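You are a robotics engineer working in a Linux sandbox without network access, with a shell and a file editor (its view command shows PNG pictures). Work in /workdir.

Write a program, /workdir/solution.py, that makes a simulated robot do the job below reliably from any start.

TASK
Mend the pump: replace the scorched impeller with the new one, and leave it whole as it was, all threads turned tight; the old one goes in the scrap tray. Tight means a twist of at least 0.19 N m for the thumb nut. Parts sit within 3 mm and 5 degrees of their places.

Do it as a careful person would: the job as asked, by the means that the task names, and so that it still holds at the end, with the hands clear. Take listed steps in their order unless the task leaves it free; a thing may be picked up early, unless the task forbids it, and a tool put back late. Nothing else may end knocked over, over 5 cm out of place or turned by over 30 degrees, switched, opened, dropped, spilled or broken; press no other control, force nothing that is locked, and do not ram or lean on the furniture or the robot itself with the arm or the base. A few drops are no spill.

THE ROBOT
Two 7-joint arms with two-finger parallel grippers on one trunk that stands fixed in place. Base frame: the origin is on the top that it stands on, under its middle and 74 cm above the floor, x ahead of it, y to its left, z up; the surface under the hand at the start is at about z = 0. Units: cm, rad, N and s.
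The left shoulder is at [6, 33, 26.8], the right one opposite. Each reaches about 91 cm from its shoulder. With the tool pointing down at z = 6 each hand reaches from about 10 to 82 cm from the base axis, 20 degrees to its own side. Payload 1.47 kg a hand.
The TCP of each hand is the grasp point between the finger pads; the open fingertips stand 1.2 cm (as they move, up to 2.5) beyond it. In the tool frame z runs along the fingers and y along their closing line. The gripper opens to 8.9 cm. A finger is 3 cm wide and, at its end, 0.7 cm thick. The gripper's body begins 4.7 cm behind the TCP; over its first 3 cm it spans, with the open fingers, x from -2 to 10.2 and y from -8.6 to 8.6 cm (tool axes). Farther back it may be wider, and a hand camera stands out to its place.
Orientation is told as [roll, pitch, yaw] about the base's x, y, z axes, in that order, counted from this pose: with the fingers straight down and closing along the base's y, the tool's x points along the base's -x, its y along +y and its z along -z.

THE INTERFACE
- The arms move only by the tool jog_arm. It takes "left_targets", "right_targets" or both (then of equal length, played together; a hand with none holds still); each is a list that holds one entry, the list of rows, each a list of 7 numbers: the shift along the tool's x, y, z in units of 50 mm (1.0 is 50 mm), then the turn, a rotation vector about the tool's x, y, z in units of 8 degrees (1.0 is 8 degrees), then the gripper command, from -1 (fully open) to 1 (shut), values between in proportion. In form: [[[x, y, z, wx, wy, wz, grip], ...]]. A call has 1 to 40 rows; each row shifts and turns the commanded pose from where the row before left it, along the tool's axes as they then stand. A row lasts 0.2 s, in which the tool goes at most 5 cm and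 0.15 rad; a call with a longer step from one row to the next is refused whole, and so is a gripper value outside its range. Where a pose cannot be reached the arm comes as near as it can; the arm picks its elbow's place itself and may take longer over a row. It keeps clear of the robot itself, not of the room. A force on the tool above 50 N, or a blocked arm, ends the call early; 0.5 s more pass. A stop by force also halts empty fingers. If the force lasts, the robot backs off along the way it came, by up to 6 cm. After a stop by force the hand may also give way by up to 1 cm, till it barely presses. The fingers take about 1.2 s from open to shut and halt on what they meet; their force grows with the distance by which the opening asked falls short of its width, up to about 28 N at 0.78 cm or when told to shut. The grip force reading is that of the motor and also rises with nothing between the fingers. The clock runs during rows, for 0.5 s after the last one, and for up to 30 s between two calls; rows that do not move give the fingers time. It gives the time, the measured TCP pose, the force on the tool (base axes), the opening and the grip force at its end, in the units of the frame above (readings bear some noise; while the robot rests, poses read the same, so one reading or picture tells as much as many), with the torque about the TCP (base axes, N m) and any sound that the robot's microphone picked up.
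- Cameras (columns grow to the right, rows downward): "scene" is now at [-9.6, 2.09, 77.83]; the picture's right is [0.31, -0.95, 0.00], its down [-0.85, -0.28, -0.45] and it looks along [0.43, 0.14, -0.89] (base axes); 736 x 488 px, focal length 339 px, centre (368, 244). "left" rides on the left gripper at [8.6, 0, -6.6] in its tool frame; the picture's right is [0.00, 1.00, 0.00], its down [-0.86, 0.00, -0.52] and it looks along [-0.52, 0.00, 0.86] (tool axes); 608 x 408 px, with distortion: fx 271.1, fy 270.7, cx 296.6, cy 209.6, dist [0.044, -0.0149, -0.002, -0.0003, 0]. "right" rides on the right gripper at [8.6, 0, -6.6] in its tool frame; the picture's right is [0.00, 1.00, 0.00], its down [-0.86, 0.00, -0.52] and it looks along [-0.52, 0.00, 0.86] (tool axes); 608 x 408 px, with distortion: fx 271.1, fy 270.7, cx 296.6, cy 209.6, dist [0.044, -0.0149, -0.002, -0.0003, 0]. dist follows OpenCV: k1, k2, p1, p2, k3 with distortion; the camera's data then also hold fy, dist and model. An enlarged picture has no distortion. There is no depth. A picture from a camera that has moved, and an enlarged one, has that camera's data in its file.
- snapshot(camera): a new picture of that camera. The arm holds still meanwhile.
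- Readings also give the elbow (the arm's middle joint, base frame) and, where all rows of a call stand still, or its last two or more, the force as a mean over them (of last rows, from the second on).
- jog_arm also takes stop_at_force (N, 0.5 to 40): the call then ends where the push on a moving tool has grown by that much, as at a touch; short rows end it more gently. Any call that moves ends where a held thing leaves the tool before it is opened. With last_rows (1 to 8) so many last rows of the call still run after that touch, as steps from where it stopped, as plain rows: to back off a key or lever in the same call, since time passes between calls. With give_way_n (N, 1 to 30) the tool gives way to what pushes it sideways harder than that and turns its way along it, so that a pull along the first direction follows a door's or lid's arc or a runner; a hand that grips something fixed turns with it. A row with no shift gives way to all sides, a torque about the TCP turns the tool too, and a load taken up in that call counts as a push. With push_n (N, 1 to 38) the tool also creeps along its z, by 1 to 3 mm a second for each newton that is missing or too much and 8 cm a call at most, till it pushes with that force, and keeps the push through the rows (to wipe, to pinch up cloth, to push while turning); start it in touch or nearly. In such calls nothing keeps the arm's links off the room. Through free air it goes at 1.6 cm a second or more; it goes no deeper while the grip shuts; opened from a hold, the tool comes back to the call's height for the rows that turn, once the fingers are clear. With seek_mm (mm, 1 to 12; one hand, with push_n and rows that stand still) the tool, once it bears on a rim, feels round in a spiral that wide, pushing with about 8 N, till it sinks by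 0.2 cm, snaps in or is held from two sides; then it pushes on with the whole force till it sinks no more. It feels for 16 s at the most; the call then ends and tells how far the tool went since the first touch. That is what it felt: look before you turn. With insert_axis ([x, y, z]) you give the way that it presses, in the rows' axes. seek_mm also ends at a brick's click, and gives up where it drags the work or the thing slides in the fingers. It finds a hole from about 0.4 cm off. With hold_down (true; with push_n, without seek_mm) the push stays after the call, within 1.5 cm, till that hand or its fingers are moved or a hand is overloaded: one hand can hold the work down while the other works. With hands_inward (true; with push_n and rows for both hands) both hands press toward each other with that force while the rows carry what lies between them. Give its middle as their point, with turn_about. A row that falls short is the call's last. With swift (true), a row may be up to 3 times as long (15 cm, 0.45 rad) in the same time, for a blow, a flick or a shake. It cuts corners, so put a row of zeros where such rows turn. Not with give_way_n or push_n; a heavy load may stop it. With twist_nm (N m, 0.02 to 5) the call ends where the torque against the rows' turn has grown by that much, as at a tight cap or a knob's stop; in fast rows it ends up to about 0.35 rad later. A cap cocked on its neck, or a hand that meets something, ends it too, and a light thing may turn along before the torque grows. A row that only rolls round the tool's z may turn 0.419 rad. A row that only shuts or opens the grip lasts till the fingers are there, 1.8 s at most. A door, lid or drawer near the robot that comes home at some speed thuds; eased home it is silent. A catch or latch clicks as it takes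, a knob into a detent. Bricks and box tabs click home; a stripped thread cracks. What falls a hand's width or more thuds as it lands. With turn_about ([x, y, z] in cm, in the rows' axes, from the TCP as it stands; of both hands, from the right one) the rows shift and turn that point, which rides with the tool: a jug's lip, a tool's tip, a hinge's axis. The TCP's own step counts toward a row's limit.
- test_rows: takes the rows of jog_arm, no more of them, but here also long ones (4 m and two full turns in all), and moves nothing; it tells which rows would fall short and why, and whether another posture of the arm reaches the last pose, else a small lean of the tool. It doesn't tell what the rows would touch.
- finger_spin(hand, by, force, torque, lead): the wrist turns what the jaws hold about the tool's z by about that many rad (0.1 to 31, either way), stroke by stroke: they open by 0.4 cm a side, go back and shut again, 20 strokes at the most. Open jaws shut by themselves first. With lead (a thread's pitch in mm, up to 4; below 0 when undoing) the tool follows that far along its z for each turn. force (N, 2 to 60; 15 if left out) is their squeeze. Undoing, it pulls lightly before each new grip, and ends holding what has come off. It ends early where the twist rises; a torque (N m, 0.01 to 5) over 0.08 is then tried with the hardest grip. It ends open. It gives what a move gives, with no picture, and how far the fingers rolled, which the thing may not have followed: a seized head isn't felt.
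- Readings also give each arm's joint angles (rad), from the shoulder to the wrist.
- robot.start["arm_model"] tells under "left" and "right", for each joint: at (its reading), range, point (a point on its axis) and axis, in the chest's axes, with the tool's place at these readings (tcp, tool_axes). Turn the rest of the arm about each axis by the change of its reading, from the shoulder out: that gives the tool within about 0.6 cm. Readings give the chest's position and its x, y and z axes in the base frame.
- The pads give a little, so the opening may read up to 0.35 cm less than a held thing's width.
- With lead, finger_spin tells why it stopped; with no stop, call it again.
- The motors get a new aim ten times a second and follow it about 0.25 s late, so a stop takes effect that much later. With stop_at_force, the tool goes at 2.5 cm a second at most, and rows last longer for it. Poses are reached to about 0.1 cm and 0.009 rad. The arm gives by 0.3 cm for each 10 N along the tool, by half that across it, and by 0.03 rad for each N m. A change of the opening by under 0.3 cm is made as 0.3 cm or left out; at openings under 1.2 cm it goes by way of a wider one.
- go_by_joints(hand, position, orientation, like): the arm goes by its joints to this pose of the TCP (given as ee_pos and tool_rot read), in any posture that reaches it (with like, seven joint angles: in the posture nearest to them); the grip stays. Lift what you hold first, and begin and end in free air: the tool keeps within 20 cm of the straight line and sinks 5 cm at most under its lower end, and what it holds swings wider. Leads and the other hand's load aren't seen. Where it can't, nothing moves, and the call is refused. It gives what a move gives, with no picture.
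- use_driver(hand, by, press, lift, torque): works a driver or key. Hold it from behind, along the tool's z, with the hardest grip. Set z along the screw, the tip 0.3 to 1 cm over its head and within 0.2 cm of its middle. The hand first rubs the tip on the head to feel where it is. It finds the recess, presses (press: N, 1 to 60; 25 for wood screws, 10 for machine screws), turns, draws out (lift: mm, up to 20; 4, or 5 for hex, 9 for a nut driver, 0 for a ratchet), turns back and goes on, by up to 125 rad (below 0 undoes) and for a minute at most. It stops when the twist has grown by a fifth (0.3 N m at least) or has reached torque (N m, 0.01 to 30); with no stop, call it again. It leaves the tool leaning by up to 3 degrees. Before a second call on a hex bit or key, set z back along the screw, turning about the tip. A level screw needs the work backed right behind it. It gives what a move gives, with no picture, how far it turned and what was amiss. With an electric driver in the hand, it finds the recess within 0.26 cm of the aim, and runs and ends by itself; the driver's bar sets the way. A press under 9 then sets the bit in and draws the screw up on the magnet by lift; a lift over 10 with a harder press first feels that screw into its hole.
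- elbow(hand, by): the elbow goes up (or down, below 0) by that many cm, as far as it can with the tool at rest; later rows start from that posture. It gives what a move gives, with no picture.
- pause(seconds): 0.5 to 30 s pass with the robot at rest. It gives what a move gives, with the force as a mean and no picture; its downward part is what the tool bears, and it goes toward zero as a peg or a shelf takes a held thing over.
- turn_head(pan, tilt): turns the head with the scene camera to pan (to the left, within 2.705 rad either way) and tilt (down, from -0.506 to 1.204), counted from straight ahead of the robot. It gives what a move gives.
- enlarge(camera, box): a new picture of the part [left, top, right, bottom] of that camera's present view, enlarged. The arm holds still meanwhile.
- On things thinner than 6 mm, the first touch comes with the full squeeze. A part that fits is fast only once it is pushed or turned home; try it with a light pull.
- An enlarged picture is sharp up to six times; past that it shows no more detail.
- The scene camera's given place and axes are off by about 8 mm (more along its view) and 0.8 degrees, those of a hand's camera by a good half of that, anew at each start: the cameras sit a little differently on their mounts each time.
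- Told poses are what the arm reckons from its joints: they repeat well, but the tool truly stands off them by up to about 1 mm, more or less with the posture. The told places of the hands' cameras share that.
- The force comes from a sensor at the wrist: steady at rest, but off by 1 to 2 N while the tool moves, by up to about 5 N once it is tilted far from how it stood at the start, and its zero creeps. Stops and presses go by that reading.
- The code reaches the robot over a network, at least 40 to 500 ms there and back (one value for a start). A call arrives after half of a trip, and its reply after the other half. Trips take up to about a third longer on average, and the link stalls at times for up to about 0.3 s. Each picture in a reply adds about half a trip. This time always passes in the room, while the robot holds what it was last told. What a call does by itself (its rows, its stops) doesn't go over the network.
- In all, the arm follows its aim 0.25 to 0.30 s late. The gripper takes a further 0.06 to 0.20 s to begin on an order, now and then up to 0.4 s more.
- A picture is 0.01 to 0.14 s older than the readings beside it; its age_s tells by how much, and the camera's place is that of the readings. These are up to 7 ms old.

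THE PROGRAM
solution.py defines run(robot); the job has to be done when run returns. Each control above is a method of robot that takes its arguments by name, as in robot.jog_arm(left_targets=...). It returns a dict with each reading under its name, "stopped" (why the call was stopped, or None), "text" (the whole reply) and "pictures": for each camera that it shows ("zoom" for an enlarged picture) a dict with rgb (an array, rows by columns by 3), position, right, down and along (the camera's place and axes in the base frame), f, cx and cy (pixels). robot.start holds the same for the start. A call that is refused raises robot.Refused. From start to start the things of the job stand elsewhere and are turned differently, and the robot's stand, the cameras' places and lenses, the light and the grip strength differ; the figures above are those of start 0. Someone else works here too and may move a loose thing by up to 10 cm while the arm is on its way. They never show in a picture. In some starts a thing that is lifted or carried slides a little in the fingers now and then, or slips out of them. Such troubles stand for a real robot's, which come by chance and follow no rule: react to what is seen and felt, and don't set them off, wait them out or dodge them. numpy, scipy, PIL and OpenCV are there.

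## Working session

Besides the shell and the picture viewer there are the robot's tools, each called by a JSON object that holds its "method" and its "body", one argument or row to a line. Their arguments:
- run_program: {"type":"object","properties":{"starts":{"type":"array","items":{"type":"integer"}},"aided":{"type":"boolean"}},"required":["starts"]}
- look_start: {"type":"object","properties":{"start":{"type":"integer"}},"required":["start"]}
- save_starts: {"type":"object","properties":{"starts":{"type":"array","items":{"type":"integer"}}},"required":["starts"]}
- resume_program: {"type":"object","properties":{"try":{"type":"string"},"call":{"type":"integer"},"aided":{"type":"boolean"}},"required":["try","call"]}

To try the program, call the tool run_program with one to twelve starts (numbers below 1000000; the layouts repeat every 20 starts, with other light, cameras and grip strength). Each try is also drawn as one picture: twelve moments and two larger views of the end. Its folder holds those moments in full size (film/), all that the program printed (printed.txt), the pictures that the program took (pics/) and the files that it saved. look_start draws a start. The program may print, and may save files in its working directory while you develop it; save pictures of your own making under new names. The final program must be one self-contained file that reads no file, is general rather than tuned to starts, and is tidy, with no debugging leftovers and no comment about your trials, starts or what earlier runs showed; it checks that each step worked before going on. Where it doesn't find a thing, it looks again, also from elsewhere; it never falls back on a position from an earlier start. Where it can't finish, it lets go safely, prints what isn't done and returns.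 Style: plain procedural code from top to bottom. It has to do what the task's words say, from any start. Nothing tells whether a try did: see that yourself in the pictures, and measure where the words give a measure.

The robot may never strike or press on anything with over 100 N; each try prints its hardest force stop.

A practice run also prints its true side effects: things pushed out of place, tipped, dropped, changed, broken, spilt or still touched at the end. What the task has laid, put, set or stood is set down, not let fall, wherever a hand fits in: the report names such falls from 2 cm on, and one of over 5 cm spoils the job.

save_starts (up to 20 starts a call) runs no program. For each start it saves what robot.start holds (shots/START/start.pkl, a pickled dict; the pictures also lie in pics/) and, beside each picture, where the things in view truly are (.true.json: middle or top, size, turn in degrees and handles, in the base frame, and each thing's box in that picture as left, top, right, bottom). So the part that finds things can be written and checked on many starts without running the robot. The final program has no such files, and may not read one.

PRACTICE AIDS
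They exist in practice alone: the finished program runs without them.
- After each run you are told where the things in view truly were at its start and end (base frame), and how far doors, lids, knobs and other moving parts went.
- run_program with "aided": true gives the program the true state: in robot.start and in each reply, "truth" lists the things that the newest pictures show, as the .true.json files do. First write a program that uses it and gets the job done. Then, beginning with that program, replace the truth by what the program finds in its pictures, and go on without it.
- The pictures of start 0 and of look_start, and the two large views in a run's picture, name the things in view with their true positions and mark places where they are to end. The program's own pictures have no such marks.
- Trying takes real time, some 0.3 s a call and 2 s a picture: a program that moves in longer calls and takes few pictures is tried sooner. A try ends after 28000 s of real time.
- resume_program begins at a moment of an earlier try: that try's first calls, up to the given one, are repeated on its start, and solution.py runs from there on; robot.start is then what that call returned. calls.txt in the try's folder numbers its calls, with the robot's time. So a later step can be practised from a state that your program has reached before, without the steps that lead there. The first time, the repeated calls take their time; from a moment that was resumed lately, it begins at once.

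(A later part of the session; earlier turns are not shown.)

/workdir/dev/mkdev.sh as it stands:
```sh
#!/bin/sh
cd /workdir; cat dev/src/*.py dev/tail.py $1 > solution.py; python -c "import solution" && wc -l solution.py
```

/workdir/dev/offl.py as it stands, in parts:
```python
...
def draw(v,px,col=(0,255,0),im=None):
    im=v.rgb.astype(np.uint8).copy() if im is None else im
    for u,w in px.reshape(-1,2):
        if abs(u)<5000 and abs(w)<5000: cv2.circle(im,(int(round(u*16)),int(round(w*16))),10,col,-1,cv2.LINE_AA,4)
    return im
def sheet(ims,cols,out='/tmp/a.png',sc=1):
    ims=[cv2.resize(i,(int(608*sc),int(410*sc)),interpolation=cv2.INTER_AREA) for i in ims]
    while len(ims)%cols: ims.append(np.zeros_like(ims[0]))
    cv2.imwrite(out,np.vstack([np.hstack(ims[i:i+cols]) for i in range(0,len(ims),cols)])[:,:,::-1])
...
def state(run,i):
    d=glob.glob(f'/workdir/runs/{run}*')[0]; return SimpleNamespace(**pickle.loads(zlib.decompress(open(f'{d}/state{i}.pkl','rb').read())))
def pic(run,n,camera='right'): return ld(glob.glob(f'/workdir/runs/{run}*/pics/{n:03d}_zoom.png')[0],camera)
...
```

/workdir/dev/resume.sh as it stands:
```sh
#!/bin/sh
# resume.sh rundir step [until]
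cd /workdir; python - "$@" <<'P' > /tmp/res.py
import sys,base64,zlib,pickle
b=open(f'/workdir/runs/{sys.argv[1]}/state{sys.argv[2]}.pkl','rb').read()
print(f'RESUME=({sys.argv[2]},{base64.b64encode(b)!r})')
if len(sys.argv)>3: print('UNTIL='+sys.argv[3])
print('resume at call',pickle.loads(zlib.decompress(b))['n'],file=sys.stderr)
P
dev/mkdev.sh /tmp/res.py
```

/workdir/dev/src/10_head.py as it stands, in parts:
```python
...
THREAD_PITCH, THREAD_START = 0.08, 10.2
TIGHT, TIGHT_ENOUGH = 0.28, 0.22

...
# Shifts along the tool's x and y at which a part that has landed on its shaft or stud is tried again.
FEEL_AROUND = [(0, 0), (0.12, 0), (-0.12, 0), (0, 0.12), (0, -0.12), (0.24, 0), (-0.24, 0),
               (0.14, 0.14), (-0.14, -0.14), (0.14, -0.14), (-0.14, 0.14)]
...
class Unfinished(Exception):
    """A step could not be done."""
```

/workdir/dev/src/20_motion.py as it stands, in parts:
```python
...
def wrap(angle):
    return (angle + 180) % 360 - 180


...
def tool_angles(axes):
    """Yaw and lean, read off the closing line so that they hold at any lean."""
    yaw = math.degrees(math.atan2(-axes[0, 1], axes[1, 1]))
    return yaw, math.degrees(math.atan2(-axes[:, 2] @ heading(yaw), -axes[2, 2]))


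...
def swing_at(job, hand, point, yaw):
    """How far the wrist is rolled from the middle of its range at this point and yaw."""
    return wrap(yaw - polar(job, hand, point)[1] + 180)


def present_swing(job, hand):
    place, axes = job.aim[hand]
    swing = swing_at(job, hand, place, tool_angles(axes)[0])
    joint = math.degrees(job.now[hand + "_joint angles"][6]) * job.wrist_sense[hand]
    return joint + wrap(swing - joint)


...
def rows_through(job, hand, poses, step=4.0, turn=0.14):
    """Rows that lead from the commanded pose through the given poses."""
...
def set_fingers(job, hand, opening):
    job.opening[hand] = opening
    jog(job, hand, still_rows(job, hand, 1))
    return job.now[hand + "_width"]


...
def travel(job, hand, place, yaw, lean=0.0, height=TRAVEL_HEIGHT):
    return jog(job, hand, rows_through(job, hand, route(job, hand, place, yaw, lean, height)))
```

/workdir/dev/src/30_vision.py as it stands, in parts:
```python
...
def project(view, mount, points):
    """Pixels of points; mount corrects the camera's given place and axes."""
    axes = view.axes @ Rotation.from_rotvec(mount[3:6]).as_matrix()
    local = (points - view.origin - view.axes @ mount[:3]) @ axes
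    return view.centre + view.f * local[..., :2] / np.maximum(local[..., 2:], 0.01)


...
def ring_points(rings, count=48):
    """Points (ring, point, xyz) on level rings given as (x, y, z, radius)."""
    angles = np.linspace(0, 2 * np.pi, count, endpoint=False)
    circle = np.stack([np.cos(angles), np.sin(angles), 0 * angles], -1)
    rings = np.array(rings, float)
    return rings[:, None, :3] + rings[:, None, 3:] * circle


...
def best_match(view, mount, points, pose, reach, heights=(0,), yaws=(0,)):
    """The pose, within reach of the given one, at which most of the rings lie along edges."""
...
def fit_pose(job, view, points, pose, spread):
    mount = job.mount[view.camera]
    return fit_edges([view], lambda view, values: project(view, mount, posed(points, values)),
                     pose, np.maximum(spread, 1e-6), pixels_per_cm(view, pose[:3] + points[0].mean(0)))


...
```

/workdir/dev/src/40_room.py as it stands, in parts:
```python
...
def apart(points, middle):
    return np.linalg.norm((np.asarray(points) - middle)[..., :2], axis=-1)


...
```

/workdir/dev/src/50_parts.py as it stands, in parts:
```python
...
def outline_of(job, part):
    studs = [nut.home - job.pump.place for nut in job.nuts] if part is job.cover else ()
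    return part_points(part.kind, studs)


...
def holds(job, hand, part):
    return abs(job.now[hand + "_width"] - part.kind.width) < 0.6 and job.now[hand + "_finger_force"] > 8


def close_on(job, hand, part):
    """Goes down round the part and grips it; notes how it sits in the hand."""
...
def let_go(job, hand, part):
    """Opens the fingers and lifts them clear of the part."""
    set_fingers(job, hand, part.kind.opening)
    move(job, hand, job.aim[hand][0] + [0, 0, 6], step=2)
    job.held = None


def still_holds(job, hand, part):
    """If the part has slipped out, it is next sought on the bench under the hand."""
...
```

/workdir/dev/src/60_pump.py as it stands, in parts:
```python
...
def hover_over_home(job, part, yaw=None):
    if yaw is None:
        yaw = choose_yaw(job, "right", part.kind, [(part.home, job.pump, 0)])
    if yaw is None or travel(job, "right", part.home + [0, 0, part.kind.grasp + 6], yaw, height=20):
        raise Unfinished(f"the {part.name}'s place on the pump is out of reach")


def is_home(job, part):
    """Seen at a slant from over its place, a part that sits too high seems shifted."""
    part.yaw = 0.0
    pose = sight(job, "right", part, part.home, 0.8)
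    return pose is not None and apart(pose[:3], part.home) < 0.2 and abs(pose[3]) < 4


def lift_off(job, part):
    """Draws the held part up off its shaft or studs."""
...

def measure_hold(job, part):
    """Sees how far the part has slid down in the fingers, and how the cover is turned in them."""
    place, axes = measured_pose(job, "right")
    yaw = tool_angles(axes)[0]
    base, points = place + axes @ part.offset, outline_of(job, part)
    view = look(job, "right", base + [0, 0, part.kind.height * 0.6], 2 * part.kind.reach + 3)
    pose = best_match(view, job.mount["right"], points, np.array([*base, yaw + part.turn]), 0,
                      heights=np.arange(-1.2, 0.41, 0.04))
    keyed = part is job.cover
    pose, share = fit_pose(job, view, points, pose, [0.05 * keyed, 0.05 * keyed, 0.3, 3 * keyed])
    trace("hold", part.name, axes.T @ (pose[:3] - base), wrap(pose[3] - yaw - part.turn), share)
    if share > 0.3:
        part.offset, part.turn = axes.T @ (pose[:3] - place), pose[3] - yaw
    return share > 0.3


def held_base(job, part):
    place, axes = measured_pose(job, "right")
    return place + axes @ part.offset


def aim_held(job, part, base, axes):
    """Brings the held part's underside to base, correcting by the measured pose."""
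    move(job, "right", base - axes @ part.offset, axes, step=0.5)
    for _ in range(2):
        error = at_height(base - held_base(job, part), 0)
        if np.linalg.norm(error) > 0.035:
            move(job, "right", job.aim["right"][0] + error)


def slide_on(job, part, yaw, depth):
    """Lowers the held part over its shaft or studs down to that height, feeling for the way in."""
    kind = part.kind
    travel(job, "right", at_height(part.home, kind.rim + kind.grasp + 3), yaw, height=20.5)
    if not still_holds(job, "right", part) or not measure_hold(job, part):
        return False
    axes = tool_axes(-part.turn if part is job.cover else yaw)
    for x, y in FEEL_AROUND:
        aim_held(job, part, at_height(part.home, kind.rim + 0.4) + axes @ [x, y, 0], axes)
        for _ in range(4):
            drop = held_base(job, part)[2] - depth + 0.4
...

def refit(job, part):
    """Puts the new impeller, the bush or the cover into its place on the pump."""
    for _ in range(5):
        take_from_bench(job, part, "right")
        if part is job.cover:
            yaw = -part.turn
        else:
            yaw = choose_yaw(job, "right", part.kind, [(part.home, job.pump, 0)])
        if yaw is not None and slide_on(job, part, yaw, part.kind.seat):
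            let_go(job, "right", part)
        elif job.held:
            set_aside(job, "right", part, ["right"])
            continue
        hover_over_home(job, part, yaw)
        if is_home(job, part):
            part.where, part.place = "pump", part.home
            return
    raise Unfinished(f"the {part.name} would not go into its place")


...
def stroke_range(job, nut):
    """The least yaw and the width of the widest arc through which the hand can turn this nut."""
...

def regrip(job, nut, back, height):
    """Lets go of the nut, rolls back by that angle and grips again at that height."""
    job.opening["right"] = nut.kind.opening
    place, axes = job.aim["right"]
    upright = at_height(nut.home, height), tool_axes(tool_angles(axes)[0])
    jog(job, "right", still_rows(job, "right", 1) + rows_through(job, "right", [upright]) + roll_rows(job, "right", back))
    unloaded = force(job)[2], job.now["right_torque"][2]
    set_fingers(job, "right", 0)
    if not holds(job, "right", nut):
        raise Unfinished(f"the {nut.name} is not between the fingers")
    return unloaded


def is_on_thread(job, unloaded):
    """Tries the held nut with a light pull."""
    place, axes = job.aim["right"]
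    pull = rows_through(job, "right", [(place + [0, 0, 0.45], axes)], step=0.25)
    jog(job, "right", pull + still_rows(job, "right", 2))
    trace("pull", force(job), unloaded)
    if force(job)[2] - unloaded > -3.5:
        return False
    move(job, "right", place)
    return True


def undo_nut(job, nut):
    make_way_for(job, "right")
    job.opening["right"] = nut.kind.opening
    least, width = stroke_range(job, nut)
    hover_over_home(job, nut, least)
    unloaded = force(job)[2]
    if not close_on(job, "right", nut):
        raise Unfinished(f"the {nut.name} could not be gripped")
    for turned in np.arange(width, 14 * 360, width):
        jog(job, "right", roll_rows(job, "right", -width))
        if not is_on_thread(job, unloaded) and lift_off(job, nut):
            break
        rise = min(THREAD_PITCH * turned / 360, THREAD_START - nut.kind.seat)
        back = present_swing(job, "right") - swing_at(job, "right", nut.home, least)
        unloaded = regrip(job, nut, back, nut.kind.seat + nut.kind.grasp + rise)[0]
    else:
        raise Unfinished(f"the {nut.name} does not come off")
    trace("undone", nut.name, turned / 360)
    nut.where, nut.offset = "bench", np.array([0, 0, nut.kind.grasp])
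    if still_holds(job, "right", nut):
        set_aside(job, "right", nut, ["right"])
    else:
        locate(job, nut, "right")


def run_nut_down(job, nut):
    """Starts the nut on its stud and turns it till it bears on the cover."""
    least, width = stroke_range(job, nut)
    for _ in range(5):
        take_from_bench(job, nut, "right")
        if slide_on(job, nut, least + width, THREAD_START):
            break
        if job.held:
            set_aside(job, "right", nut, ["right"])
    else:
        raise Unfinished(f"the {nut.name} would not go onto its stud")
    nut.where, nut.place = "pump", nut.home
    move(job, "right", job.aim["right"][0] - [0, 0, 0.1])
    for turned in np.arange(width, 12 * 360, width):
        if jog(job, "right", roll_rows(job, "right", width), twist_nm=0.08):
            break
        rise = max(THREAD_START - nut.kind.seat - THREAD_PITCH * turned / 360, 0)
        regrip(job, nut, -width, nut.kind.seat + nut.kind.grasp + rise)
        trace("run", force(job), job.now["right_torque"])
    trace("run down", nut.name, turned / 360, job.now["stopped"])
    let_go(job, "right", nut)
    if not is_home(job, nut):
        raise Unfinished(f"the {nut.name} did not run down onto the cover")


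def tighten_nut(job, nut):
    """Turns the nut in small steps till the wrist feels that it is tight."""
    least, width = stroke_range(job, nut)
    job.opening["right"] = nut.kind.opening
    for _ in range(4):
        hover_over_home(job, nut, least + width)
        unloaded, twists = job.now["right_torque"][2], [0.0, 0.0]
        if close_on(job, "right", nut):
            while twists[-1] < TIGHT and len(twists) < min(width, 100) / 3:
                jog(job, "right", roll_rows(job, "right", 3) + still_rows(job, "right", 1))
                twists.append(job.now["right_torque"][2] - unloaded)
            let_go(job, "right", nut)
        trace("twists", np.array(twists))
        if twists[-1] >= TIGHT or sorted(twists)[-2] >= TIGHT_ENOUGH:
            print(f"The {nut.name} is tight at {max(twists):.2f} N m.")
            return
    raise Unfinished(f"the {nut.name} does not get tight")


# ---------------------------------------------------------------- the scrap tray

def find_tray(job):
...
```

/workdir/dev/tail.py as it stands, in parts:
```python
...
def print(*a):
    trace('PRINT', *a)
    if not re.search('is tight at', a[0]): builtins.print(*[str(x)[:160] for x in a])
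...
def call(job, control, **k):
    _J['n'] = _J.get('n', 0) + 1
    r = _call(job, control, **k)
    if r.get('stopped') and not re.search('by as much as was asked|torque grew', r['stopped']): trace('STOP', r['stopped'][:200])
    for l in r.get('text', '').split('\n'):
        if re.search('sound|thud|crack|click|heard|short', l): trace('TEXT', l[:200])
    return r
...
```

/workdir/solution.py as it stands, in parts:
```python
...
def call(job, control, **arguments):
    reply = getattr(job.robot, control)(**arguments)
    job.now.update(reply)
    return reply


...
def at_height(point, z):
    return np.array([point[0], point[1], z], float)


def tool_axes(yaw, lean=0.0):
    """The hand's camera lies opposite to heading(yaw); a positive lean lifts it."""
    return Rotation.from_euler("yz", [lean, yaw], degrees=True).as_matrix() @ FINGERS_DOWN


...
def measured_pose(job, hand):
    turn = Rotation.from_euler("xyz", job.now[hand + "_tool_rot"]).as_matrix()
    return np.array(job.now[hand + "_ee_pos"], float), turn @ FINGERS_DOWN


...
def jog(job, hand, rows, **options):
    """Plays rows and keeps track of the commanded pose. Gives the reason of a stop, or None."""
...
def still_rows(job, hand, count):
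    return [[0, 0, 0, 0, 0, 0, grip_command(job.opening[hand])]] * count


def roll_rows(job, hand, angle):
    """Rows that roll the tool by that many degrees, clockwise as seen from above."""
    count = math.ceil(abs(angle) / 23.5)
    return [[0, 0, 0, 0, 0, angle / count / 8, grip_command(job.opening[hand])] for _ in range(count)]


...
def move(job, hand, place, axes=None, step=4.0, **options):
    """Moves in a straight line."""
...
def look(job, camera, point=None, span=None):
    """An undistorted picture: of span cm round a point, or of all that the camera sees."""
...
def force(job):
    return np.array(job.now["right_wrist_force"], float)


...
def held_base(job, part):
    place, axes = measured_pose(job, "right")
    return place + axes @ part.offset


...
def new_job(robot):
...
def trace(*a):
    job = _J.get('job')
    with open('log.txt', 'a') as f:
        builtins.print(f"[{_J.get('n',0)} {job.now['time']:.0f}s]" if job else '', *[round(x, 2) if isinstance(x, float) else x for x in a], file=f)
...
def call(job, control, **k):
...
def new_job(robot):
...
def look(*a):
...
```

View /tmp/a.png

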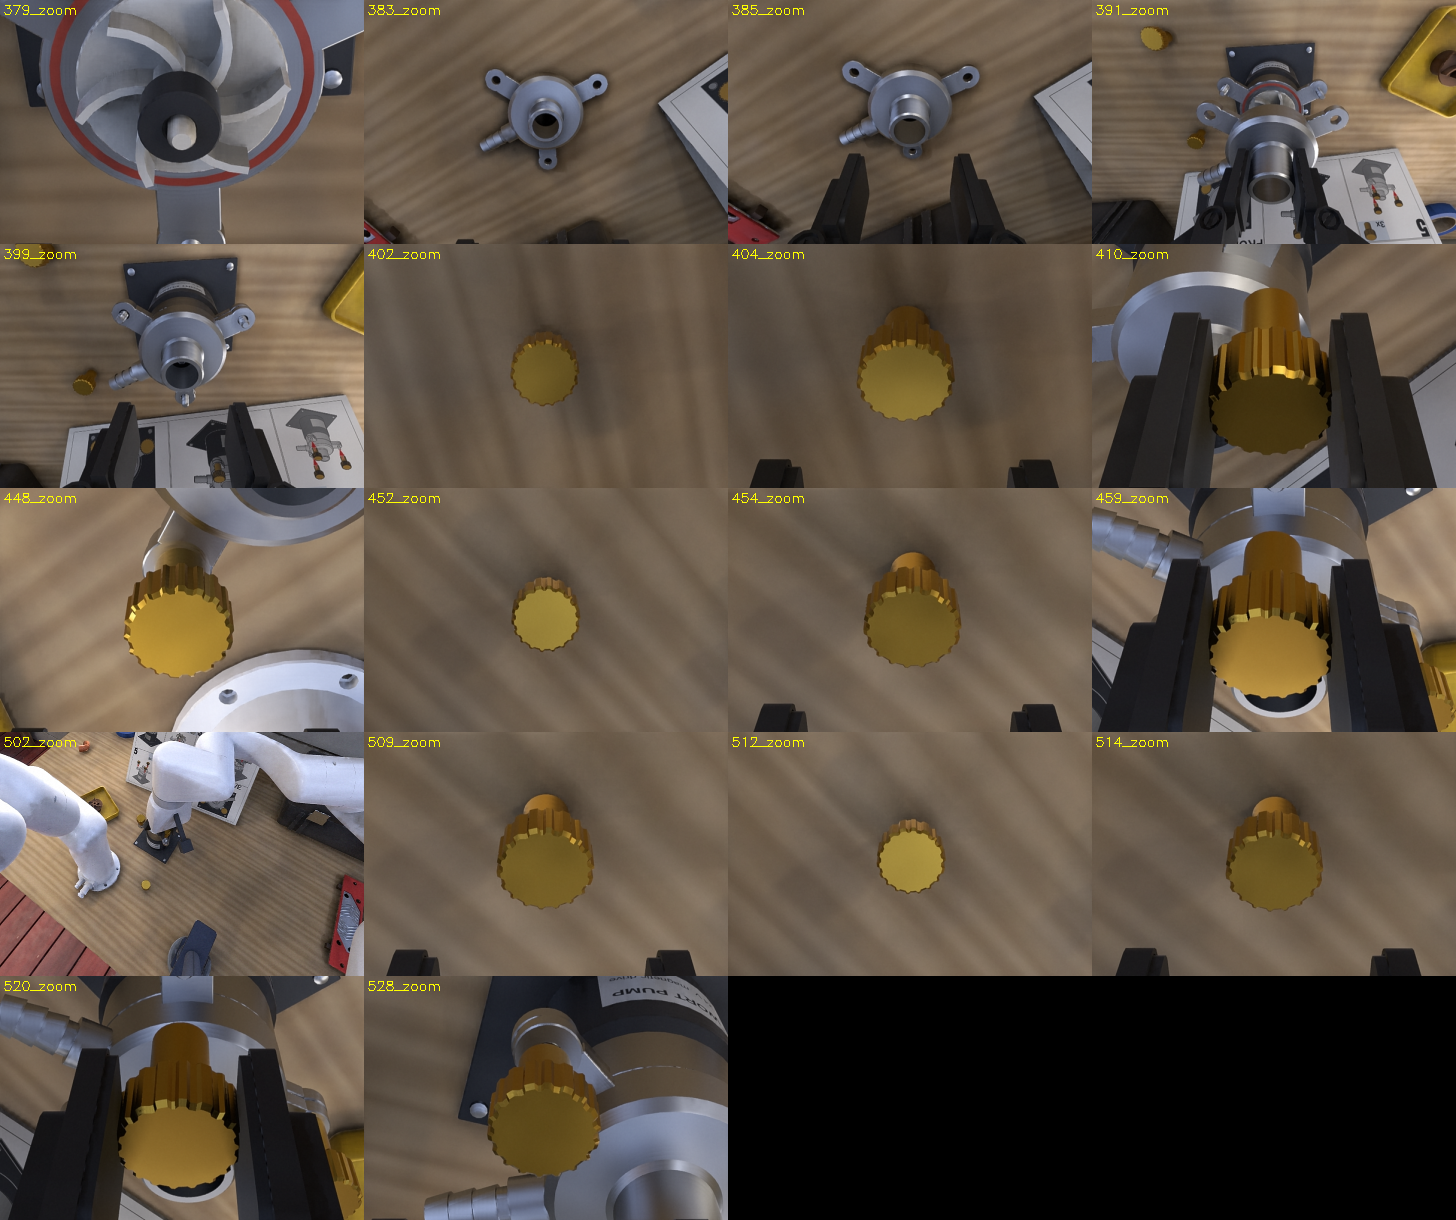

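```bash
cd /workdir; cat > /tmp/h.py <<'P'
exec(open('/workdir/dev/offl.py').read())
job=state('023_start124',11)
ims=[]
for n in (410,459,520):
    v=pic('023_start124',n)
    fv=job.first_view['right']; fp,fa=job.first_pose['right']
    axes=v.axes@fv.axes.T@fa; place=v.origin-axes@fa.T@(fv.origin-fp)
    print(n,place,tool_angles(axes),v.f,v.centre)
    base=place+axes@[0,0,4.6]
    im=None
    pts=ring_points([(0,0,3.3,1.17),(0,0,0,0.7),(0,0,1.9,1.25)])
    im=draw(v,project(v,job.mount['right'],pts+base))
    ims.append(im)
sheet(ims,2,sc=1.2)
P
python /tmp/h.py; sed -n 462,480p runs/023_start124/calls.txt
```

```text
410 [21.64 27.8  18.45] (-44.37028844219852, -0.007416944140409059) 924.8 [310.4 -28. ]
459 [20.61 18.59 18.36] (53.93025584988975, 0.2865518106576387) 935.8 [310.4 -25.8]
520 [20.56 18.63 18.36] (53.8855831230683, 0.3164794553089309) 924.8 [310.4 -21.4]
462 755.3 s jog_arm
463 756.3 s jog_arm
464 758.5 s jog_arm
465 758.6 s enlarge
466 760.5 s jog_arm
467 761.3 s jog_arm
468 764.3 s jog_arm
469 765.1 s jog_arm
470 766.3 s jog_arm
471 767.5 s jog_arm
472 768.7 s jog_arm
473 768.8 s enlarge
474 773.5 s jog_arm
```

View /tmp/a.png

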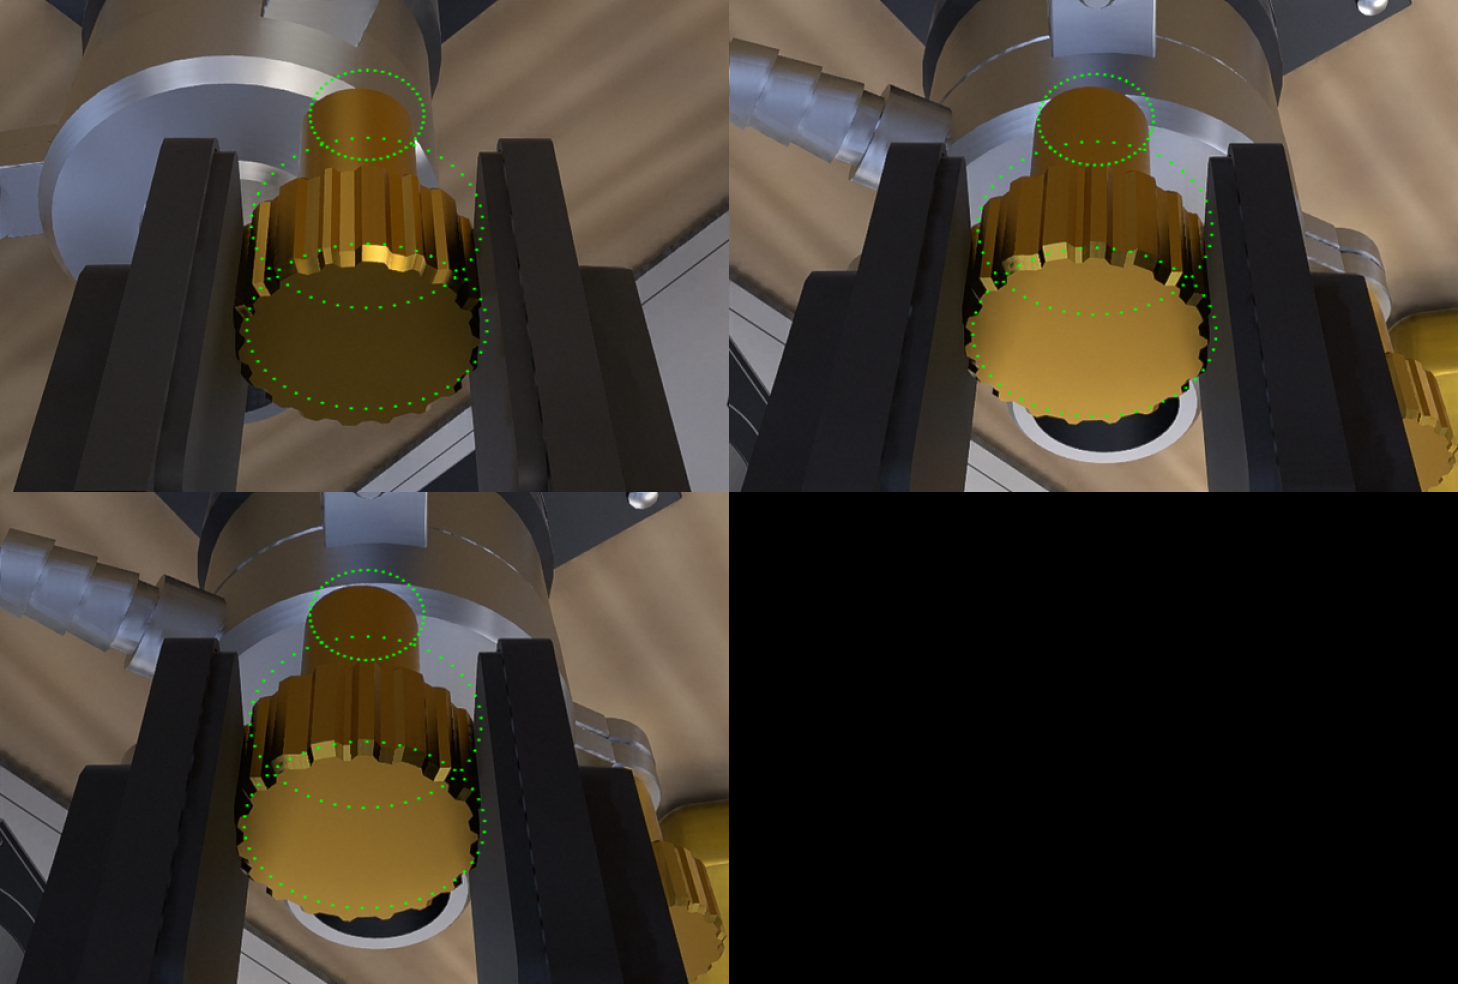

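```bash
cd /workdir; cat > /tmp/x.py <<'P'

def run(robot):
    job = new_job(robot)
    job.now.update(robot.start)
    job.aim['right'] = measured_pose(job,'right'); job.opening['right']=0
    def show(t): trace(t, np.array(job.now['right_ee_pos']), np.degrees(job.now['right_tool_rot']), force(job), job.now['right_torque'], job.now['right_width'], job.now['right_finger_force'], job.now['right_joint angles'])
    show('start')
    for i in range(14):
        jog(job,'right',roll_rows(job,'right',12)+still_rows(job,'right',2)); show(i)
    for i in range(3):
        r=jog(job,'right',roll_rows(job,'right',45),twist_nm=0.08); show(r)
    look(job,'right',job.nuts[1].home+[0,0,2],8)
P
dev/resume.sh 023_start124 11; cat /tmp/x.py >> solution.py
```

```text
1213 solution.pyresume at call 396
```

{"method": "resume_program", "body": {
  "try": "023_start124",
  "call": 469
}}

```text
start 124: the program ran to its end; ended at 785 s after 18 calls; force stops 0; side effects: wp nut3 is still touched; picture: runs/024_start124/film.png
truly, at the start (base frame, cm): new impeller middle [23.8, 3.8, 1.8], turned 110.0 degrees; pump cover middle [24.6, 22.5, 11.4], turned -90.0 degrees; thumb nut middle [28.7, 23.0, 11.3], turned -90.0 degrees; thumb nut middle [21.3, 27.7, 11.3], turned -90.0 degrees; thumb nut middle [20.5, 18.7, 11.3], turned -90.0 degrees; pump leaflet middle [48.8, 25.9, 13.3], turned -84.0 degrees; scrap tray middle [22.1, 46.8, 1.3], turned -115.0 degrees; copper elbow middle [41.5, 70.0, 1.4], turned 130.0 degrees; tool box lid middle [60.4, -26.0, 16.7], turned to -0.0 degrees (shut 0.0, open 105.0); masking tape middle [61.0, 62.0, 1.3], turned -65.0 degrees
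truly, at the end (base frame, cm): pump cover middle [24.6, 22.6, 11.4], turned -91.0 degrees; thumb nut middle [9.1, 18.2, 1.7], turned 1.0 degrees; thumb nut middle [21.3, 27.7, 11.3], turned -39.0 degrees; thumb nut middle [20.5, 18.7, 11.8], turned 51.0 degrees; scorched impeller middle [21.5, 47.1, 2.2], turned 66.0 degrees; scrap top [22.1, 46.8, 0.4], turned -115.0 degrees; pump leaflet middle [48.8, 25.9, 13.3], turned -84.0 degrees; scrap tray middle [22.1, 46.8, 1.3], turned -115.0 degrees
truly, parts that move: tool box lid turns from 0 (shut) to 105 (open) degrees: -0 at the start, -0 to -0 on the way, -0 at the end
```

```bash
cd /workdir; cat runs/024_start124/log.txt
```

```text
[396 765s] start [20.42 18.61 14.8 ] [ 0.    0.29 54.03] [-2.4 -0.1  1.7] [-0.01, 0.12, -0.02] 2.48 27.3 [0.199, 1.082, 1.548, 1.806, -1.094, 1.443, -2.117]
[397 766s] 0 [20.4  18.63 14.79] [ 0.11  0.29 42.11] [-3.1  1.1  1.5] [-0.12, 0.01, 0.02] 2.48 27.3 [0.199, 1.052, 1.525, 1.81, -1.066, 1.415, -1.922]
[398 768s] 1 [20.38 18.65 14.79] [ 0.11  0.4  29.79] [-3.   1.   1.9] [-0.13, 0.01, 0.03] 2.48 27.4 [0.201, 1.019, 1.503, 1.812, -1.037, 1.388, -1.721]
[399 769s] 2 [20.39 18.65 14.8 ] [ 0.17  0.52 17.88] [-3.1  3.5  1.3] [-0.06, 0.05, 0.03] 2.48 27.4 [0.201, 1.007, 1.494, 1.813, -1.023, 1.375, -1.518]
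[400 770s] 3 [20.38 18.69 14.8 ] [0.11 0.63 6.07] [-3.2  3.2  0.9] [0.12, 0.15, 0.02] 2.48 28.2 [0.204, 0.974, 1.47, 1.815, -0.993, 1.347, -1.326]
[401 771s] 4 [20.4  18.74 14.78] [ 0.11  0.52 -6.07] [-2.5  4.9  0.5] [0.12, 0.21, 0.03] 2.48 27.8 [0.204, 0.951, 1.454, 1.82, -0.976, 1.326, -1.122]
[402 772s] 5 [20.41 18.77 14.77] [  0.11   0.52 -17.99] [-2.8  5.1  0.1] [0.11, 0.16, 0.02] 2.48 27.8 [0.209, 0.916, 1.428, 1.824, -0.944, 1.297, -0.93]
[403 774s] 6 [20.4  18.79 14.78] [  0.11   0.52 -30.02] [-2.1  5.  -0.1] [0.05, 0.14, 0.02] 2.48 28.0 [0.213, 0.894, 1.41, 1.827, -0.925, 1.281, -0.73]
[404 775s] 7 [20.42 18.81 14.78] [  0.11   0.52 -41.88] [-2.5  8.  -2.6] [0.1, 0.16, 0.02] 2.48 28.1 [0.22, 0.857, 1.382, 1.833, -0.892, 1.251, -0.541]
[405 776s] 8 [20.44 18.83 14.78] [  0.     0.69 -53.92] [-1.1  9.2 -2.9] [0.12, 0.18, 0.02] 2.48 28.2 [0.227, 0.82, 1.354, 1.838, -0.855, 1.22, -0.351]
[406 777s] 9 [20.48 18.85 14.79] [ -0.11   0.52 -66.  ] [-1.7  9.9 -3.6] [0.27, 0.04, 0.01] 2.48 28.1 [0.236, 0.799, 1.333, 1.836, -0.833, 1.21, -0.154]
[407 778s] 10 [20.51 18.86 14.78] [ -0.17   0.57 -77.81] [-1.3  9.2 -3.1] [0.23, 0.05, 0.01] 2.48 28.2 [0.246, 0.761, 1.302, 1.843, -0.796, 1.18, 0.033]
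[408 780s] 11 [20.55 18.86 14.79] [ -0.17   0.52 -90.01] [-0.4 10.5 -3.6] [0.27, 0.05, 0.02] 2.48 28.2 [0.265, 0.723, 1.265, 1.845, -0.756, 1.157, 0.222]
[409 781s] 12 [20.58 18.86 14.79] [  -0.17    0.4  -102.33] [ 0.   8.7 -3. ] [0.24, -0.05, 0.02] 2.48 27.7 [0.276, 0.702, 1.243, 1.847, -0.731, 1.143, 0.422]
[410 782s] 13 [20.59 18.85 14.76] [  -0.29    0.29 -114.19] [ 0.   7.9 -2.6] [0.19, -0.01, 0.02] 2.48 28.2 [0.295, 0.665, 1.204, 1.85, -0.691, 1.121, 0.606]
[411 783s] None [20.7  18.77 14.77] [  -0.4    -0.23 -159.22] [ 1.7  6.3 -2.5] [0.19, 0.03, 0.0] 2.48 27.8 [0.367, 0.564, 1.082, 1.862, -0.565, 1.061, 1.311]
[412 784s] None [20.67 18.63 14.75] [ -0.23  -0.11 155.62] [ 1.7  3.1 -0.7] [0.12, 0.07, 0.01] 2.48 28.2 [0.466, 0.476, 0.942, 1.878, -0.45, 1.014, 2.026]
[413 785s] None [20.59 18.57 14.73] [  0.    -0.17 110.7 ] [1.2 1.7 0.3] [-0.07, 0.06, -0.03] 2.48 27.6 [0.599, 0.405, 0.777, 1.888, -0.335, 0.981, 2.735]
```

```bash
cd /workdir; cat > /tmp/x.py <<'P'

def run(robot):
    job = new_job(robot)
    job.now.update(robot.start)
    job.aim['right'] = measured_pose(job,'right'); job.opening['right']=0
    nut=job.nuts[1]; nut.offset=np.array([0,0,4.6])
    def show(t): trace(t, held_base(job,nut)-nut.home, force(job), job.now['right_torque'], job.now['right_width'], job.now['right_finger_force'])
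    axes=tool_axes(54)
    show('start')
    for off,push in (((0,0),8),((0.25,0),8),((-0.25,0.1),6),((0,0.4),6),((0.1,-0.3),4),((0.6,0.6),6)):
        move(job,'right',nut.home+[off[0],off[1],1.2+0.5+4.6],axes,step=0.5); show(off)
        r=call(job,'jog_arm',right_targets=[still_rows(job,'right',10)],push_n=push,seek_mm=4)
        job.aim['right']=measured_pose(job,'right')
        trace(r['stopped'], '|', r['text'][:600].split('\ntime')[0]); show('end')
        move(job,'right',at_height(job.aim['right'][0],9.6+1.2+0.5+4.6),step=0.3)
        look(job,'right',held_base(job,nut)+[0,0,2],6)
P
dev/resume.sh 023_start124 11; cat /tmp/x.py >> solution.py
```

```text
1213 solution.pyresume at call 396
```

{"method": "resume_program", "body": {
  "try": "023_start124",
  "call": 465
}}

```text
start 124: the program ran to its end; ended at 820 s after 24 calls; force stops 0; side effects: wp nut3 is still touched; picture: runs/025_start124/film.png
truly, at the start (base frame, cm): new impeller middle [23.8, 3.8, 1.8], turned 110.0 degrees; pump cover middle [24.6, 22.5, 11.4], turned -90.0 degrees; thumb nut middle [28.7, 23.0, 11.3], turned -90.0 degrees; thumb nut middle [21.3, 27.7, 11.3], turned -90.0 degrees; thumb nut middle [20.5, 18.7, 11.3], turned -90.0 degrees; pump leaflet middle [48.8, 25.9, 13.3], turned -84.0 degrees; scrap tray middle [22.1, 46.8, 1.3], turned -115.0 degrees; copper elbow middle [41.5, 70.0, 1.4], turned 130.0 degrees; tool box lid middle [60.4, -26.0, 16.7], turned to -0.0 degrees (shut 0.0, open 105.0); masking tape middle [61.0, 62.0, 1.3], turned -65.0 degrees
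truly, at the end (base frame, cm): pump cover middle [24.6, 22.6, 11.4], turned -90.0 degrees; thumb nut middle [9.1, 18.2, 1.7], turned 1.0 degrees; thumb nut middle [21.3, 27.7, 11.3], turned -39.0 degrees; thumb nut middle [22.3, 19.5, 12.7], turned -5.0 degrees; scorched impeller middle [21.5, 47.1, 2.2], turned 66.0 degrees; scrap top [22.1, 46.8, 0.4], turned -115.0 degrees; pump leaflet middle [48.8, 25.9, 13.3], turned -84.0 degrees; scrap tray middle [22.1, 46.8, 1.3], turned -115.0 degrees
truly, parts that move: tool box lid turns from 0 (shut) to 105 (open) degrees: -0 at the start, -0 to -0 on the way, -0 at the end
```

```bash
cd /workdir; cat runs/025_start124/log.txt
```

```text
[396 759s] start [-0.01 -0.05  4.17] [-0.1 -0.3 -0.7] [0.02, 0.05, 0.0] 2.48 27.4
[397 760s] (0, 0) [0.02 0.03 1.62] [ 0.1  0.2 -0.4] [-0.05, 0.07, 0.0] 2.48 28.3
[398 765s] STOP stopped in row 10 (right hand): it sank and bears again, or is held from two sides; the commanded pose is now the measured one
[398 765s] stopped in row 10 (right hand): it sank and bears again, or is held from two sides; the commanded pose is now the measured one | time: 765.3
left_ee_pos: [-48.08, 35.08, 41.97]
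left_tool_rot: [0.003, -0.002, -1.745]
left_wrist_force: [-0.1, 0.6, -0.2]
left_mean force: [-0.11, 0.42, -0.4]
left_torque: [-0.09, -0.01, 0.0]
left_width: 6.19
left_finger_force: 0.1
left_joint angles: [-3.019, 0.325, -0.117, 1.066, 0.037, 1.754, -1.728]
left_elbow: [-8.3, 34.1, 52.9]
right_ee_pos: [20.38, 18.54, 14.77]
right_tool_rot: [-0.002, -0.005, 0.941]
right_wrist_force: [0.8, 0.1, 0.8]
right_mean force: [0.84, -0.52, 5.72]
right_torque: [-0.02, 0.1, -0.01]
right_width: 2.48
right_finger_force: 28.1
right_joint angles: [0.192, 1.073, 1.5
[398 765s] end [-0.17 -0.14  0.57] [0.8 0.1 0.8] [-0.02, 0.1, -0.01] 2.48 28.1
[401 768s] (0.25, 0) [ 0.26 -0.03  1.65] [ 0.   0.4 -0.6] [-0.09, 0.05, 0.0] 2.48 27.9
[402 773s] STOP stopped in row 10 (right hand): it sank and bears again, or is held from two sides; the commanded pose is now the measured one
[402 773s] stopped in row 10 (right hand): it sank and bears again, or is held from two sides; the commanded pose is now the measured one | time: 773.2
left_ee_pos: [-48.08, 35.08, 41.97]
left_tool_rot: [0.003, -0.002, -1.745]
left_wrist_force: [0.0, 0.3, -0.4]
left_mean force: [-0.09, 0.38, -0.4]
left_torque: [-0.06, 0.01, 0.0]
left_width: 6.19
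left_finger_force: 0.1
left_joint angles: [-3.019, 0.326, -0.117, 1.066, 0.037, 1.754, -1.728]
left_elbow: [-8.3, 34.1, 52.9]
right_ee_pos: [20.38, 18.56, 14.77]
right_tool_rot: [-0.005, 0.005, 0.944]
right_wrist_force: [0.6, 0.3, 0.6]
right_mean force: [0.54, -0.8, 6.07]
right_torque: [-0.03, 0.13, 0.0]
right_width: 2.48
right_finger_force: 28.5
right_joint angles: [0.202, 1.058, 1.531, 1
[402 773s] end [-0.18 -0.16  0.57] [0.6 0.3 0.6] [-0.03, 0.13, 0.0] 2.48 28.5
[405 776s] (-0.25, 0.1) [-0.17  0.12  1.7 ] [ 0.1  0.1 -0.4] [-0.03, 0.07, -0.01] 2.48 27.6
[406 781s] STOP stopped in row 10 (right hand): it sank and bears again, or is held from two sides; the commanded pose is now the measured one
[406 781s] stopped in row 10 (right hand): it sank and bears again, or is held from two sides; the commanded pose is now the measured one | time: 780.8
left_ee_pos: [-48.08, 35.08, 41.97]
left_tool_rot: [0.003, -0.002, -1.745]
left_wrist_force: [-0.2, 0.4, -0.3]
left_mean force: [-0.1, 0.42, -0.35]
left_torque: [-0.08, -0.01, 0.0]
left_width: 6.19
left_finger_force: 0.2
left_joint angles: [-3.019, 0.325, -0.117, 1.066, 0.037, 1.754, -1.728]
left_elbow: [-8.3, 34.1, 52.9]
right_ee_pos: [20.38, 18.51, 14.78]
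right_tool_rot: [0.0, 0.002, 0.944]
right_wrist_force: [0.1, 0.8, 0.6]
right_mean force: [0.2, -0.23, 4.09]
right_torque: [-0.11, 0.11, 0.01]
right_width: 2.48
right_finger_force: 28.5
right_joint angles: [0.197, 1.047, 1.525, 1
[406 781s] end [-0.19 -0.19  0.58] [0.1 0.8 0.6] [-0.11, 0.11, 0.01] 2.48 28.5
[409 783s] (0, 0.4) [0.05 0.38 1.69] [-0.1  0.  -0.7] [-0.01, 0.04, -0.01] 2.48 27.9
[410 790s] STOP stopped in row 10 (right hand): it sank and bears again, or is held from two sides; the commanded pose is now the measured one
[410 790s] stopped in row 10 (right hand): it sank and bears again, or is held from two sides; the commanded pose is now the measured one | time: 789.7
left_ee_pos: [-48.08, 35.08, 41.97]
left_tool_rot: [0.003, -0.002, -1.745]
left_wrist_force: [0.0, 0.4, -0.3]
left_mean force: [-0.16, 0.43, -0.37]
left_torque: [-0.07, 0.01, 0.0]
left_width: 6.19
left_finger_force: 0.0
left_joint angles: [-3.019, 0.326, -0.117, 1.066, 0.037, 1.754, -1.728]
left_elbow: [-8.3, 34.1, 52.9]
right_ee_pos: [20.61, 19.49, 14.16]
right_tool_rot: [0.001, -0.012, 0.941]
right_wrist_force: [0.3, 0.1, 1.1]
right_mean force: [0.52, -0.19, 3.89]
right_torque: [-0.07, 0.06, 0.0]
right_width: 2.48
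right_finger_force: 28.0
right_joint angles: [0.223, 1.042, 1.492,
[410 790s] end [ 0.07  0.85 -0.04] [0.3 0.1 1.1] [-0.07, 0.06, 0.0] 2.48 28.0
[413 793s] (0.1, -0.3) [ 0.07 -0.26  1.73] [ 0.2  0.5 -0.4] [-0.09, 0.09, 0.0] 2.48 28.2
[414 797s] STOP stopped in row 10 (right hand): it sank and bears again, or is held from two sides; the commanded pose is now the measured one
[414 797s] stopped in row 10 (right hand): it sank and bears again, or is held from two sides; the commanded pose is now the measured one | time: 797.2
left_ee_pos: [-48.08, 35.09, 41.97]
left_tool_rot: [0.003, -0.002, -1.745]
left_wrist_force: [-0.1, 0.5, -0.4]
left_mean force: [-0.17, 0.42, -0.4]
left_torque: [-0.07, -0.01, 0.0]
left_width: 6.19
left_finger_force: 0.1
left_joint angles: [-3.019, 0.325, -0.117, 1.066, 0.037, 1.754, -1.728]
left_elbow: [-8.3, 34.1, 52.9]
right_ee_pos: [20.42, 18.54, 14.79]
right_tool_rot: [0.007, 0.003, 0.944]
right_wrist_force: [-1.0, 0.7, 0.7]
right_mean force: [-0.54, -0.12, 2.15]
right_torque: [-0.1, 0.08, 0.01]
right_width: 2.48
right_finger_force: 28.0
right_joint angles: [0.192, 1.023, 1.50
[414 797s] end [-0.18 -0.14  0.59] [-1.   0.7  0.7] [-0.1, 0.08, 0.01] 2.48 28.0
[417 800s] (0.6, 0.6) [0.64 0.55 1.69] [ 0.7  0.1 -1.3] [-0.05, 0.1, 0.01] 2.48 27.9
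[418 818s] None | time: 818.5
left_ee_pos: [-48.08, 35.08, 41.97]
left_tool_rot: [0.003, -0.002, -1.745]
left_wrist_force: [-0.2, 0.5, -0.5]
left_mean force: [-0.16, 0.43, -0.41]
left_torque: [-0.08, -0.01, 0.0]
left_width: 6.19
left_finger_force: 0.1
left_joint angles: [-3.019, 0.326, -0.119, 1.066, 0.037, 1.754, -1.728]
left_elbow: [-8.3, 34.1, 52.9]
right_ee_pos: [21.66, 19.33, 14.16]
right_tool_rot: [0.007, 0.007, 0.962]
right_wrist_force: [-6.7, -3.4, 5.6]
right_mean force: [0.5, -0.4, 4.99]
right_torque: [-0.12, 0.28, 0.04]
right_width: 2.48
right_finger_force: 28.2
right_joint angles: [0.22, 1.005, 1.452
[418 818s] end [ 1.05  0.63 -0.04] [-6.7 -3.4  5.6] [-0.12, 0.28, 0.04] 2.48 28.2
```

```bash
cd /workdir; python - <<'P'
p='dev/src/60_pump.py'; s=open(p).read()
a=s.index('def measure_hold'); b=s.index('def refit')
s=s[:a]+'''def measure_hold(job, part):
    """Sees how far the part has slid down in the fingers, and how the cover is turned in them."""
    place, axes = measured_pose(job, "right")
    yaw = tool_angles(axes)[0]
    base, points = place + axes @ part.offset, outline_of(job, part)
    view = look(job, "right", base + [0, 0, part.kind.height * 0.6], 2 * part.kind.reach + 3)
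    pose = best_match(view, job.mount["right"], points, np.array([*base, yaw + part.turn]), 0,
                      heights=np.arange(-1.2, 0.21, 0.04))
    keyed = part is job.cover
    pose, share = fit_pose(job, view, points, pose, [0.05, 0.05, 0.3, 3 * keyed])
    trace("hold", part.name, axes.T @ (pose[:3] - base), wrap(pose[3] - yaw - part.turn), share)
    if share > 0.5:
        part.offset, part.turn = axes.T @ (pose[:3] - place), pose[3] - yaw


def held_base(job, part):
    place, axes = measured_pose(job, "right")
    return place + axes @ part.offset


def aim_held(job, part, base, axes):
    """Brings the held part's underside to base, correcting by the measured pose."""
    move(job, "right", base - axes @ part.offset, axes, step=0.5, stop_at_force=5)
    error = at_height(base - held_base(job, part), 0)
    if np.linalg.norm(error) > 0.06:
        move(job, "right", job.aim["right"][0] + error)


def slide_on(job, part, yaw, depth):
    """Lowers the held part over its shaft or studs down to that height, feeling for the way in."""
    kind = part.kind
    travel(job, "right", at_height(part.home, kind.rim + kind.grasp + 3), yaw, height=20.5)
    for x, y in FEEL_AROUND:
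        if not still_holds(job, "right", part):
            return False
        measure_hold(job, part)
        axes = tool_axes(-part.turn if part is job.cover else yaw)
        aim_held(job, part, at_height(part.home, kind.rim + 0.8) + axes @ [x, y, 0], axes)
        found = jog(job, "right", still_rows(job, "right", 10), push_n=6, seek_mm=3) or ""
        job.aim["right"] = measured_pose(job, "right")
        base = held_base(job, part)
        trace("slide", part.name, (x, y), at_height(base - part.home, base[2] - depth), force(job), found[30:50])
        if holds(job, "right", part) and "it sank" in found and base[2] < depth + 0.5 and apart(base, part.home) < 0.5:
            return True
        if not lift_off(job, part):
            raise Unfinished(f"the {part.name} is stuck in the pump")
    return False


'''+s[b:]

a=s.index('def regrip'); b=s.index('def is_on_thread')
s=s[:a]+'''def roll_to(job, nut, yaw):
    """Rows that roll the hand over this nut to that yaw."""
    return roll_rows(job, "right", present_swing(job, "right") - swing_at(job, "right", nut.home, yaw))


def regrip(job, nut, yaw, rise):
    """Lets go of the nut, rolls back to that yaw and grips again, that far over the nut's seat.
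    Gives the wrist's upward force and twist with nothing held."""
    job.opening["right"] = nut.kind.opening
    place = nut.home + [0, 0, nut.kind.grasp + np.clip(rise, 0, THREAD_START - nut.kind.seat)]
    upright = rows_through(job, "right", [(place, tool_axes(tool_angles(job.aim["right"][1])[0]))])
    jog(job, "right", still_rows(job, "right", 1) + upright + roll_to(job, nut, yaw))
    unloaded = force(job)[2], job.now["right_torque"][2]
    set_fingers(job, "right", 0)
    if not holds(job, "right", nut):
        raise Unfinished(f"the {nut.name} is not between the fingers")
    return unloaded


def turn_slowly(job, unloaded, limit, angle):
    """Turns the held nut in small steps, by that angle at most, till its twist at rest reaches
    the limit. Gives the twists felt."""
    twists = [0.0, 0.0]
    for _ in range(0, int(angle), 3):
        jog(job, "right", roll_rows(job, "right", 3) + still_rows(job, "right", 1))
        twists.append(job.now["right_torque"][2] - unloaded)
        if twists[-1] >= limit:
            break
    trace("twists", np.array(twists[2:]))
    return twists


'''+s[b:]

s=s.replace('''        rise = min(THREAD_PITCH * turned / 360, THREAD_START - nut.kind.seat)
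        back = present_swing(job, "right") - swing_at(job, "right", nut.home, least)
        unloaded = regrip(job, nut, back, nut.kind.seat + nut.kind.grasp + rise)[0]
''','''        unloaded = regrip(job, nut, least, THREAD_PITCH * turned / 360)[0]
''')
a=s.index('    move(job, "right", job.aim["right"][0] - [0, 0, 0.1])'); b=s.index('# ---------------------------------------------------------------- the scrap tray')
s=s[:a]+'''    move(job, "right", job.aim["right"][0] - [0, 0, 0.1])
    rise = THREAD_START - nut.kind.seat
    for _ in range(int(16 * 360 / width)):
        swing = present_swing(job, "right")
        stopped = jog(job, "right", roll_to(job, nut, least), twist_nm=0.12)
        rise -= THREAD_PITCH * (swing - present_swing(job, "right")) / 360
        trace("stroke", rise, force(job), job.now["right_torque"], stopped and stopped[:50])
        unloaded = regrip(job, nut, least + width, rise)[1]
        if stopped and turn_slowly(job, unloaded, SNUG, 24)[-1] >= SNUG:
            break
    else:
        raise Unfinished(f"the {nut.name} turns without getting snug")
    let_go(job, "right", nut)
    if not is_home(job, nut):
        raise Unfinished(f"the {nut.name} did not run down onto the cover")


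def tighten_nut(job, nut):
    """Turns the nut till the wrist feels that it is tight."""
    least, width = stroke_range(job, nut)
    job.opening["right"] = nut.kind.opening
    for _ in range(4):
        hover_over_home(job, nut, least + width)
        unloaded = job.now["right_torque"][2]
        if close_on(job, "right", nut):
            twists = turn_slowly(job, unloaded, TIGHT, min(width, 90))
            let_go(job, "right", nut)
            if twists[-1] >= TIGHT or sorted(twists)[-2] >= TIGHT_ENOUGH:
                print(f"The {nut.name} is tight at {max(twists):.2f} N m.")
                return
    raise Unfinished(f"the {nut.name} does not get tight")


'''+s[b:]
open(p,'w').write(s)
p='dev/src/10_head.py'; s=open(p).read()
s=s.replace("TIGHT, TIGHT_ENOUGH = 0.28, 0.22","SNUG, TIGHT_ENOUGH, TIGHT = 0.12, 0.23, 0.28")
a=s.index('FEEL_AROUND = '); b=s.index('CELL = ')
s=s[:a]+"FEEL_AROUND = [(0, 0), (0.25, 0), (-0.25, 0), (0, 0.25), (0, -0.25)]\n\n"+s[b:]
open(p,'w').write(s)
p='dev/tail.py'; s=open(p).read()
s=s.replace("'by as much as was asked|torque grew'","'by as much as was asked|torque grew|it sank'")
open(p,'w').write(s)
P
dev/resume.sh 021_start124 7
```

```text
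1224 solution.pyresume at call 286
```

{"method": "resume_program", "body": {
  "try": "021_start124",
  "call": 286
}}

```text
start 124: the program ran to its end; ended at 1064 s after 379 calls; force stops 0; side effects: none; picture: runs/026_start124/film.png
truly, at the start (base frame, cm): new impeller middle [23.8, 3.8, 1.8], turned 110.0 degrees; pump cover middle [24.6, 22.5, 11.4], turned -90.0 degrees; thumb nut middle [28.7, 23.0, 11.3], turned -90.0 degrees; thumb nut middle [21.3, 27.7, 11.3], turned -90.0 degrees; thumb nut middle [20.5, 18.7, 11.3], turned -90.0 degrees; pump leaflet middle [48.8, 25.9, 13.3], turned -84.0 degrees; scrap tray middle [22.1, 46.8, 1.3], turned -115.0 degrees; copper elbow middle [41.5, 70.0, 1.4], turned 130.0 degrees; tool box lid middle [60.4, -26.0, 16.7], turned to -0.0 degrees (shut 0.0, open 105.0); masking tape middle [61.0, 62.0, 1.3], turned -65.0 degrees
truly, at the end (base frame, cm): pump cover middle [24.6, 22.5, 11.4], turned -90.0 degrees; thumb nut middle [4.6, 23.7, 1.2], turned 41.0 degrees; thumb nut middle [21.3, 27.7, 11.3], turned -55.0 degrees; thumb nut middle [20.5, 18.7, 11.3], turned -18.0 degrees; scorched impeller middle [21.5, 47.1, 2.2], turned 66.0 degrees; scrap top [22.1, 46.8, 0.4], turned -115.0 degrees; tool box lid middle [60.4, -26.0, 16.7], turned to -0.0 degrees (shut 0.0, open 105.0); chiller plate middle [30.5, -31.4, 1.5], turned 0.0 degrees; chiller plate middle [30.5, -39.6, 1.5], turned 0.0 degrees; plate rest middle [30.5, -43.7, 0.6], turned -90.0 degrees; tool box middle [60.5, -26.0, 6.2], turned -88.0 degrees
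truly, parts that move: tool box lid turns from 0 (shut) to 105 (open) degrees: -0 at the start, -0 to -0 on the way, -0 at the end
Stopped: the third thumb nut was not found where a hand can reach it. Not done: run the third thumb nut down; tighten the first thumb nut; tighten the second th
```

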